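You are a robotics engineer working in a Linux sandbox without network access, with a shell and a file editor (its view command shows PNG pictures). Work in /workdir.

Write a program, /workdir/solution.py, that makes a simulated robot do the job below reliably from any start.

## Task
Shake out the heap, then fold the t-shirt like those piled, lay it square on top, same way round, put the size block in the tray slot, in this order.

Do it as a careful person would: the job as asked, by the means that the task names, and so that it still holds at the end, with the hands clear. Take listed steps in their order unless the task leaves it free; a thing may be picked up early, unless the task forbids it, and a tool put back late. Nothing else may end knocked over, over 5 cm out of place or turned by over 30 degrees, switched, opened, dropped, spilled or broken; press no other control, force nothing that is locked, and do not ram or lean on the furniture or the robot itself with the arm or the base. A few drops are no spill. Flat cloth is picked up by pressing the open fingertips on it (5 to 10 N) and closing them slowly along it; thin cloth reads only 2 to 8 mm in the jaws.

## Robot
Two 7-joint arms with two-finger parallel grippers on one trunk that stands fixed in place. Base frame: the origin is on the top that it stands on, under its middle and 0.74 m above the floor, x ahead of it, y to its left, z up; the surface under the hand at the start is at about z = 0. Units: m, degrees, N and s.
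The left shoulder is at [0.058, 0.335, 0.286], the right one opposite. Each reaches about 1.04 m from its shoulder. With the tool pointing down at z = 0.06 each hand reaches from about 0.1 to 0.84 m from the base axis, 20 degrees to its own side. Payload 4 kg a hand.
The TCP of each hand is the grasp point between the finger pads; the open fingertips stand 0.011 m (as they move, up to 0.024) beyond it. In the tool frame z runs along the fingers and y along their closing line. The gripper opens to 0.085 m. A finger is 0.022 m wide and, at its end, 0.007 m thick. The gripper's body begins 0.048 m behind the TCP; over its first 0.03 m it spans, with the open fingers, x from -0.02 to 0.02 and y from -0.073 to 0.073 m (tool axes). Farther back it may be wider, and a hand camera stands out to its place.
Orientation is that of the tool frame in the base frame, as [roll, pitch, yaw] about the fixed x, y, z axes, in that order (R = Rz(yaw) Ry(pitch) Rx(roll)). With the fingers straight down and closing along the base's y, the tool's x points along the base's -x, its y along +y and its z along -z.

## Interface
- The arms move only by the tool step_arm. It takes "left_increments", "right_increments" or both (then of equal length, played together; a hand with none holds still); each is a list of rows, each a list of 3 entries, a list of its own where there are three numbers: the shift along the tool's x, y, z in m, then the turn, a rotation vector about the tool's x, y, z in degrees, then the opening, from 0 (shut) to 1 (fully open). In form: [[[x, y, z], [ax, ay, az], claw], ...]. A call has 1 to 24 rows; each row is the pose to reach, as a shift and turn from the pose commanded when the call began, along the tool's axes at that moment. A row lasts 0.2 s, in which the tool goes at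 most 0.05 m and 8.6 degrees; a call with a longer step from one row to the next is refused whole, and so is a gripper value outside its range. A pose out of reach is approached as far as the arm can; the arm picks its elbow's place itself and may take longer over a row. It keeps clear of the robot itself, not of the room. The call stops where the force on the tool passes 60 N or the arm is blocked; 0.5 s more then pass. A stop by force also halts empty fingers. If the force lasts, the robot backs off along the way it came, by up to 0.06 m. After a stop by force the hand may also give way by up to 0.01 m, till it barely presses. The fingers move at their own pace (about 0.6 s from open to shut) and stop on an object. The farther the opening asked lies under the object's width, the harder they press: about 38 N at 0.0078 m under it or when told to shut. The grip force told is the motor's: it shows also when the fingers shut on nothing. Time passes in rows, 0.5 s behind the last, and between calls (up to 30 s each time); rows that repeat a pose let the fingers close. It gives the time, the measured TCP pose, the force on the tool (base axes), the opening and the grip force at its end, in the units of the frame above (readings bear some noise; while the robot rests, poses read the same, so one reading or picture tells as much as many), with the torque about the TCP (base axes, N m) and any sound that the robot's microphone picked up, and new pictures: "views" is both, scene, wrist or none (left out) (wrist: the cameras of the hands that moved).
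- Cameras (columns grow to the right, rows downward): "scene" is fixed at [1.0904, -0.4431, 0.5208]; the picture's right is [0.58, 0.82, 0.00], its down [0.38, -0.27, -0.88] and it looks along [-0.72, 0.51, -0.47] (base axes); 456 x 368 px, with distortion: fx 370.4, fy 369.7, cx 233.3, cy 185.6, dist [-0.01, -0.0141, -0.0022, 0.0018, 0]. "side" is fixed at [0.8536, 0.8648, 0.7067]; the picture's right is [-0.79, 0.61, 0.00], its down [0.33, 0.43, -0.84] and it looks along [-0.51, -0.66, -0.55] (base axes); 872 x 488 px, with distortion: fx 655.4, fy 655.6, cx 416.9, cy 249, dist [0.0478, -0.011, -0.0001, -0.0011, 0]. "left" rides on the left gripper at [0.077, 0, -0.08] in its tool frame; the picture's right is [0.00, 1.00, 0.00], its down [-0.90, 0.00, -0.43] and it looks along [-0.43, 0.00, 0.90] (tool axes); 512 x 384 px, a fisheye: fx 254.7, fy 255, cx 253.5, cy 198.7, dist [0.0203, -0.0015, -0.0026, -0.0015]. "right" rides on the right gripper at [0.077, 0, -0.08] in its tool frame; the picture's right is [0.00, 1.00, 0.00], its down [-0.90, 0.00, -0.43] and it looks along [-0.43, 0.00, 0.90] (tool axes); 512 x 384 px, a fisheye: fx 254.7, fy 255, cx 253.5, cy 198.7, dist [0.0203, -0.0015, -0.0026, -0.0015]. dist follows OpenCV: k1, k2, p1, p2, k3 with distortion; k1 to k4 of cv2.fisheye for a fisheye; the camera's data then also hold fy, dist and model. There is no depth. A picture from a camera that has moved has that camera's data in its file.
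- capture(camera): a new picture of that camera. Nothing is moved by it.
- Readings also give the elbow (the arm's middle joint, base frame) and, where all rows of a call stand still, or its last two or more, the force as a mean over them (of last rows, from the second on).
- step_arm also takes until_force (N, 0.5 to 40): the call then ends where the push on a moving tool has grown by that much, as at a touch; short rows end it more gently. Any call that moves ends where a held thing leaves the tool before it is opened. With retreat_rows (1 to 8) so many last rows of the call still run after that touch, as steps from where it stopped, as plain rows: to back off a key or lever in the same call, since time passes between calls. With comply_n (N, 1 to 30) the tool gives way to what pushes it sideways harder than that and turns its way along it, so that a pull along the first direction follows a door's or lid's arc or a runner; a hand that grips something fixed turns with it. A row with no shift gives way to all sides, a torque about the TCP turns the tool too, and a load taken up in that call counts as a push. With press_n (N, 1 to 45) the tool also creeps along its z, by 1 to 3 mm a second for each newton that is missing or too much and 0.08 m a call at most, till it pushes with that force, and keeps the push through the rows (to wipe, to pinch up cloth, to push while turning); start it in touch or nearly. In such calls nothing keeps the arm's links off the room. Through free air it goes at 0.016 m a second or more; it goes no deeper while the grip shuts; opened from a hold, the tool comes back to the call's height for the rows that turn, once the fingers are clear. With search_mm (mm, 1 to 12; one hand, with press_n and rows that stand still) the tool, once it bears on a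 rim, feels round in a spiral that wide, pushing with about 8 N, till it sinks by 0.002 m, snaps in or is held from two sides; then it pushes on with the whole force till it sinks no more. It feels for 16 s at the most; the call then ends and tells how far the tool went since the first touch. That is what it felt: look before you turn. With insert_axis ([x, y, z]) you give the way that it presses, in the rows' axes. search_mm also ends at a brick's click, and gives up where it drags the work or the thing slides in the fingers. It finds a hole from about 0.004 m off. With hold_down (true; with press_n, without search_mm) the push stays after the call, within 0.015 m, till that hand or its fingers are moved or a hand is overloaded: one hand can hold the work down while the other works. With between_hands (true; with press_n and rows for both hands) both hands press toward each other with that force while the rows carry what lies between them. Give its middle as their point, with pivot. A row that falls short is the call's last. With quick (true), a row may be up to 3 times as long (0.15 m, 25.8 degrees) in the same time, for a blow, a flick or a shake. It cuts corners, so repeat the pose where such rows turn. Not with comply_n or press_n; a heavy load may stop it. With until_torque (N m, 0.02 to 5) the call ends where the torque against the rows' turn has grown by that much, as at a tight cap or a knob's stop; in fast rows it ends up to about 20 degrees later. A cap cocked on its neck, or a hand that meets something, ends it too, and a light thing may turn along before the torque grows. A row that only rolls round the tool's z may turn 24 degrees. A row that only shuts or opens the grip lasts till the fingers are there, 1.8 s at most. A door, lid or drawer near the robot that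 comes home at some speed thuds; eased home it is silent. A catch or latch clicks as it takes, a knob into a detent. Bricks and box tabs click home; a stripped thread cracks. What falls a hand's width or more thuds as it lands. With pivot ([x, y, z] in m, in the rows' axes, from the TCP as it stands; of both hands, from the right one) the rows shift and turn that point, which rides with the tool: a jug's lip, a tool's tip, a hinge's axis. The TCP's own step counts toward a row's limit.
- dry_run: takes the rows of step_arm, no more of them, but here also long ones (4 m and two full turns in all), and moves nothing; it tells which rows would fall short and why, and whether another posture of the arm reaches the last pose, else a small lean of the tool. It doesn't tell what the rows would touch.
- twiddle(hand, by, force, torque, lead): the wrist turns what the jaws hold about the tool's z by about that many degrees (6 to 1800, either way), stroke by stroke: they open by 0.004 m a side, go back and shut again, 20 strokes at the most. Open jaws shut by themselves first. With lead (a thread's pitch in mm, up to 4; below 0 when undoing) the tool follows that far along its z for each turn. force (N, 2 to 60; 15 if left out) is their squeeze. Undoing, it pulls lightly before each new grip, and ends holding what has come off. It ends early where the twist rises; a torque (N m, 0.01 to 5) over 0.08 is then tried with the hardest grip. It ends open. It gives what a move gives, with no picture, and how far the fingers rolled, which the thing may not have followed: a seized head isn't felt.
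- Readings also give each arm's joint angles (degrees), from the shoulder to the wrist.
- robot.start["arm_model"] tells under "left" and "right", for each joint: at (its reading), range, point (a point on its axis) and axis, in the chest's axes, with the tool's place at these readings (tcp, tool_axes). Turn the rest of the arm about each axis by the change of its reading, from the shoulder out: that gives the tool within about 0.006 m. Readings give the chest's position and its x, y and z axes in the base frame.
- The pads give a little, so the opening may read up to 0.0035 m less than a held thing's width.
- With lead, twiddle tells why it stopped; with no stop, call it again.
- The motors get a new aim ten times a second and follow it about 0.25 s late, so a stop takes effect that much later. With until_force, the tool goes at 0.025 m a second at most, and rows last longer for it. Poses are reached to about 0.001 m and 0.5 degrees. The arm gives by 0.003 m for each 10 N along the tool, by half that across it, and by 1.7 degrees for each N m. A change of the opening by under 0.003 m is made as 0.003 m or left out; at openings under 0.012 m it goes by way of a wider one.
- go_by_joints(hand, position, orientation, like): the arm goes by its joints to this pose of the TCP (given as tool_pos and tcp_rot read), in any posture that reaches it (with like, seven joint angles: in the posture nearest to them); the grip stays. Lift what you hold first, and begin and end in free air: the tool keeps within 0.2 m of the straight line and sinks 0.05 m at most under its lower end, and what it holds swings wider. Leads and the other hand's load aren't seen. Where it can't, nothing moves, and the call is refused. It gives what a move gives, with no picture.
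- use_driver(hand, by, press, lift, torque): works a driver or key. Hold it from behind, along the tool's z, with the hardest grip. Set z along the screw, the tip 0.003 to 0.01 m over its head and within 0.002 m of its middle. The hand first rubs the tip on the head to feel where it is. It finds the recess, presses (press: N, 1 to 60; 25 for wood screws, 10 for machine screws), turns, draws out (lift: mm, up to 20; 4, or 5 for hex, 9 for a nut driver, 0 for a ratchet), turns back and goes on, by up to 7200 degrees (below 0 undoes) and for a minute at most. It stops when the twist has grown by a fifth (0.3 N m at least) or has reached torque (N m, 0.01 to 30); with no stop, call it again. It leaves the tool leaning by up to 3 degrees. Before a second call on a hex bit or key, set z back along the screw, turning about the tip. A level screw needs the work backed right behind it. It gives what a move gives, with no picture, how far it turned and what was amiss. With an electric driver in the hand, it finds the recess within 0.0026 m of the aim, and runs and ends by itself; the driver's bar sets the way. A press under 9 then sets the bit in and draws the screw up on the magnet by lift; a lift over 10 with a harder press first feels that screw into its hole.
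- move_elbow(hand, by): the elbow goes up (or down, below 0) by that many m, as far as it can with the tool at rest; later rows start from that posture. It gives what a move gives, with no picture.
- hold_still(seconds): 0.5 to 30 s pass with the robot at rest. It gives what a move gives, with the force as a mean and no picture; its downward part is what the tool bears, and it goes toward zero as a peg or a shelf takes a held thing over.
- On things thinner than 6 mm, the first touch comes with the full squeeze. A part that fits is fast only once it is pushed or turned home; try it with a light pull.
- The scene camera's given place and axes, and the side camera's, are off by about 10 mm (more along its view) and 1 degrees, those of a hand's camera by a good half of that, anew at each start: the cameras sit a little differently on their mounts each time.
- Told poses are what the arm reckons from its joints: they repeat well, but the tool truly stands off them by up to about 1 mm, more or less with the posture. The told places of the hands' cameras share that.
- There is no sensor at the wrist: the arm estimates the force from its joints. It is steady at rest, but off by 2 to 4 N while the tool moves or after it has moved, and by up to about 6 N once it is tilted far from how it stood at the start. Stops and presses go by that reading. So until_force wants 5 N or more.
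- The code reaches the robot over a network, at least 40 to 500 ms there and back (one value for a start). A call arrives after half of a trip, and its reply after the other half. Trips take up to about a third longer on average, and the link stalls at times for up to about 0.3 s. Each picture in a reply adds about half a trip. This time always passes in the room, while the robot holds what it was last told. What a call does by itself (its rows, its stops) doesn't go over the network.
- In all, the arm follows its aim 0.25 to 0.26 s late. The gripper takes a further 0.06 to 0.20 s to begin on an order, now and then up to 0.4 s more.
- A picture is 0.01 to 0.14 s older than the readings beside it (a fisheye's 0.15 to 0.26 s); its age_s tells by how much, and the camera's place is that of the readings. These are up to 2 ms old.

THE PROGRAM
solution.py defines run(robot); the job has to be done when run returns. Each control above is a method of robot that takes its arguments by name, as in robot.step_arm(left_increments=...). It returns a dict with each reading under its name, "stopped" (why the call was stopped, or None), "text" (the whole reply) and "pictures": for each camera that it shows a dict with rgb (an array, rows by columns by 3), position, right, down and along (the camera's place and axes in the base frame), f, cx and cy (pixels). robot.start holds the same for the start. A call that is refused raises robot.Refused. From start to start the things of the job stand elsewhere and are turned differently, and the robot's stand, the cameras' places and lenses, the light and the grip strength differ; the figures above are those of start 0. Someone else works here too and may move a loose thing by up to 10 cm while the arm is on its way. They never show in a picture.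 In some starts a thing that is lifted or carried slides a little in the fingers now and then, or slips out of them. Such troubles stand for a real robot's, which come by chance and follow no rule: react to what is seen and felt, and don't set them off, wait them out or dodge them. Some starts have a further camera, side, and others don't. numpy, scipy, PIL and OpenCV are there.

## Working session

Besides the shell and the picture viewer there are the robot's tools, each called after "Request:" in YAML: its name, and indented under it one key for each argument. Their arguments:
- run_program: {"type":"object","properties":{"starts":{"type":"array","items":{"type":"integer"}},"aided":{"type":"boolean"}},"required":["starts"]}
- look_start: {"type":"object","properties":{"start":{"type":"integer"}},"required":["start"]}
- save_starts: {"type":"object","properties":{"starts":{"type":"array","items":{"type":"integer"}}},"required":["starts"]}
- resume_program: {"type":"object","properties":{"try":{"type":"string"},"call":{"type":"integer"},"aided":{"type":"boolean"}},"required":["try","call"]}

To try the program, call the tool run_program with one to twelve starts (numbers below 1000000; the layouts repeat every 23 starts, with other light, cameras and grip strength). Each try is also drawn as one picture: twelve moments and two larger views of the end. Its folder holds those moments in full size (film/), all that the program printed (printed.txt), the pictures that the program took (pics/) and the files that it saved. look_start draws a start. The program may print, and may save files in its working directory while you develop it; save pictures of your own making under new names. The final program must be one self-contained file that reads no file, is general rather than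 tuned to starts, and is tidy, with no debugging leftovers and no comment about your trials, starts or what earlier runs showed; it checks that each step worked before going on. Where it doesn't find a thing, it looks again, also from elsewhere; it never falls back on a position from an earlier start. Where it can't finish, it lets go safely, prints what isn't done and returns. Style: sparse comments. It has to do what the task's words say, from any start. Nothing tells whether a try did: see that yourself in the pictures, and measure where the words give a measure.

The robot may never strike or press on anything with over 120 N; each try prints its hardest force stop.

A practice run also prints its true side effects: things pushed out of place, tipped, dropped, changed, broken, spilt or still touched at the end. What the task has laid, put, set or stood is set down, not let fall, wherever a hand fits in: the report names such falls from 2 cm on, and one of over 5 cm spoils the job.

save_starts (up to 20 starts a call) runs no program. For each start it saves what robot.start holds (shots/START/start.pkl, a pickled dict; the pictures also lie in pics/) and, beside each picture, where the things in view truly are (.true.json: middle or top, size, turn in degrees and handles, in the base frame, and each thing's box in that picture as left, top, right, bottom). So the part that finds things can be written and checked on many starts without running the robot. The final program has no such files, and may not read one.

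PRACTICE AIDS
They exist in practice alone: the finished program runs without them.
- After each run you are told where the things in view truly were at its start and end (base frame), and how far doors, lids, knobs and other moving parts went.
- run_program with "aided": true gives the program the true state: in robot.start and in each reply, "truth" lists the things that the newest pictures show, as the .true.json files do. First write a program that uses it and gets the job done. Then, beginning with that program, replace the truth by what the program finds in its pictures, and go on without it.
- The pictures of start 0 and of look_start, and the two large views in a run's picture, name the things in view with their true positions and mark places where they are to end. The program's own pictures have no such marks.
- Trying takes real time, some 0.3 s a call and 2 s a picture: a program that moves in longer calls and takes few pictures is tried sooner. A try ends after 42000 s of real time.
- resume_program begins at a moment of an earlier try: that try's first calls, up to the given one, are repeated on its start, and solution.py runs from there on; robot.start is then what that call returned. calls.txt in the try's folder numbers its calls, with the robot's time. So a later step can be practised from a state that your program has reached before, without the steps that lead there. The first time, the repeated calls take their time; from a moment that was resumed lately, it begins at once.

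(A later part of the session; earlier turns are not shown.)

View /workdir/out/st3.png

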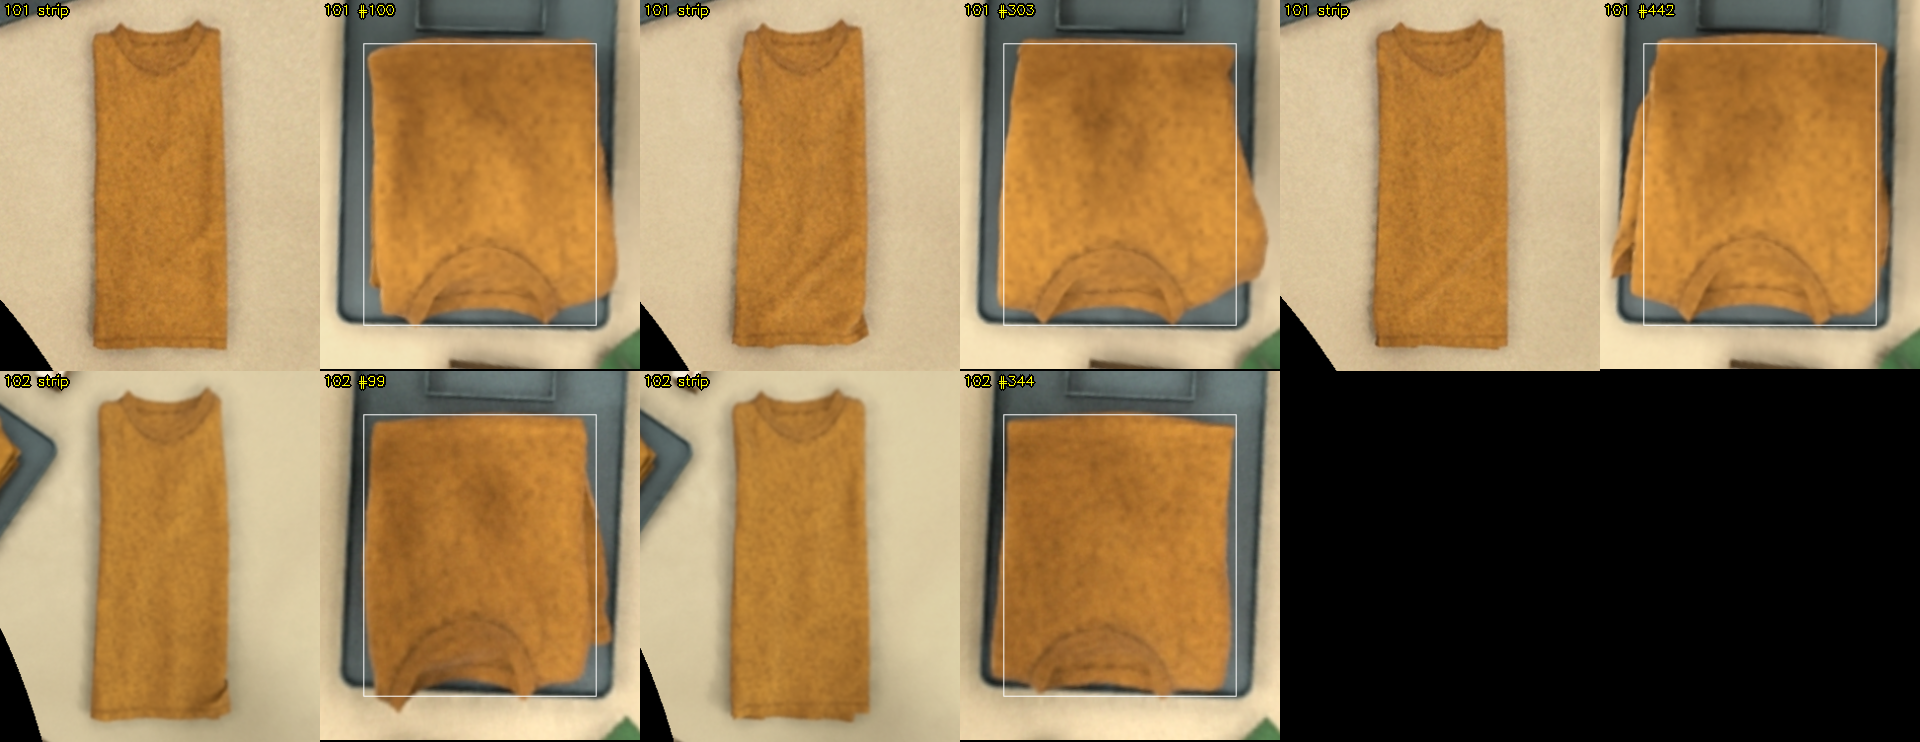

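View /workdir/runs/026_start102/film.png

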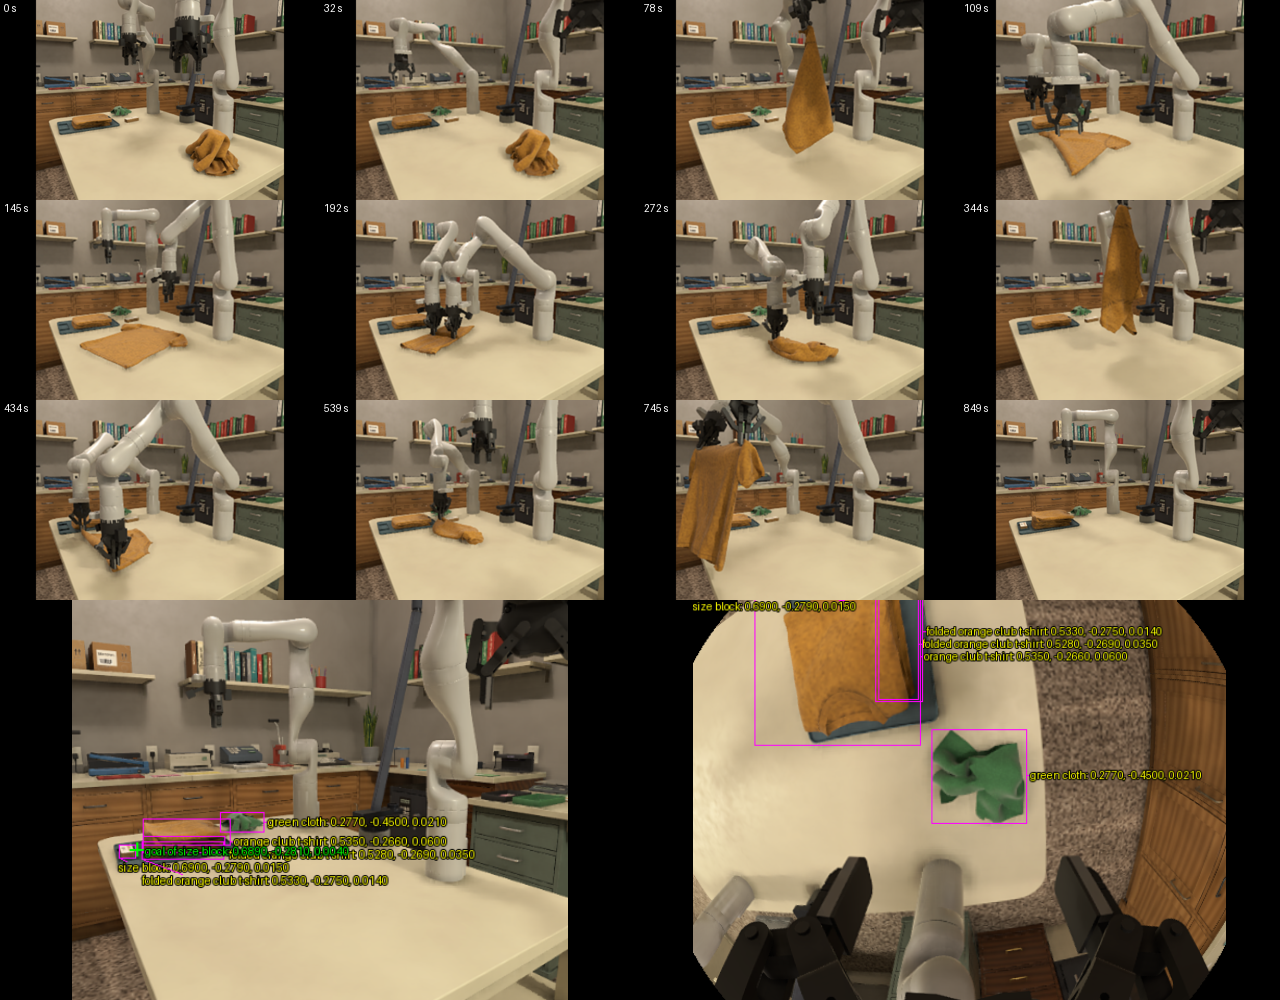

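```bash
cd /workdir && cmp solution.py runs/026_start112/solution.py && echo same && grep -nE "open\(|pickle|truth|imread|imwrite|print\(" solution.py; grep -n "#" solution.py | grep -v -- "------" | cut -c1-150
```

```text
same
1200:            print("Starting over: the shirt does not lie neatly on the pile.")
1206:            print(f"Starting over: {trouble}.")
1215:            print("Not done: the shirt is on the pile, but not neatly.")
1219:        print(f"Not done: {'; '.join(to_do)} ({trouble}).")
15:TIP = 0.024  # shut fingertips beyond the TCP
16:ATTEMPTS, PATIENCE = 8, 750  # at the shirt; seconds after which no new one is begun
23:# Half the shirt's outline, from the back of the neck: (towards the collar, to the side).
411:# A hand's pose is (x, y, z of the shut fingertips, yaw, lean x, lean y, opening); the lean is
412:# the angle from straight down, in the direction that the fingers point. Pairs are (left, right).
414:# The hand as balls (x, y, z in the tool's axes from the fingertips, radius): fingers, knuckles,
415:# palm, camera, the bar above the camera, wrist.
421:# The robot's fixed parts as (frame, half size, height).
761:        self.lane = max(corners[:, 1].max() + 0.27, 0.0)  # the y along which the table is free
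852:    HOLD = np.array([-0.043, 0.13])  # where a shoulder is pinched, from the neck
958:    WIDTH, FOLDED = 0.177, 0.212  # between the side creases; from the neck to the halving crease
959:    IN_PADS = 0.017  # so much of a pinched crease is between the fingers
960:    INSET, ROLL = 0.027, 22  # how far inside its edges the strip is pinched; the hands' roll that keeps it taut
1053:    GRIP_Z = 0.0105  # the fingertips stay above the slot's rim
1054:    LOW, HIGH = 0.038, 0.11  # heights of the block's underside that clear the tray and the pile
```

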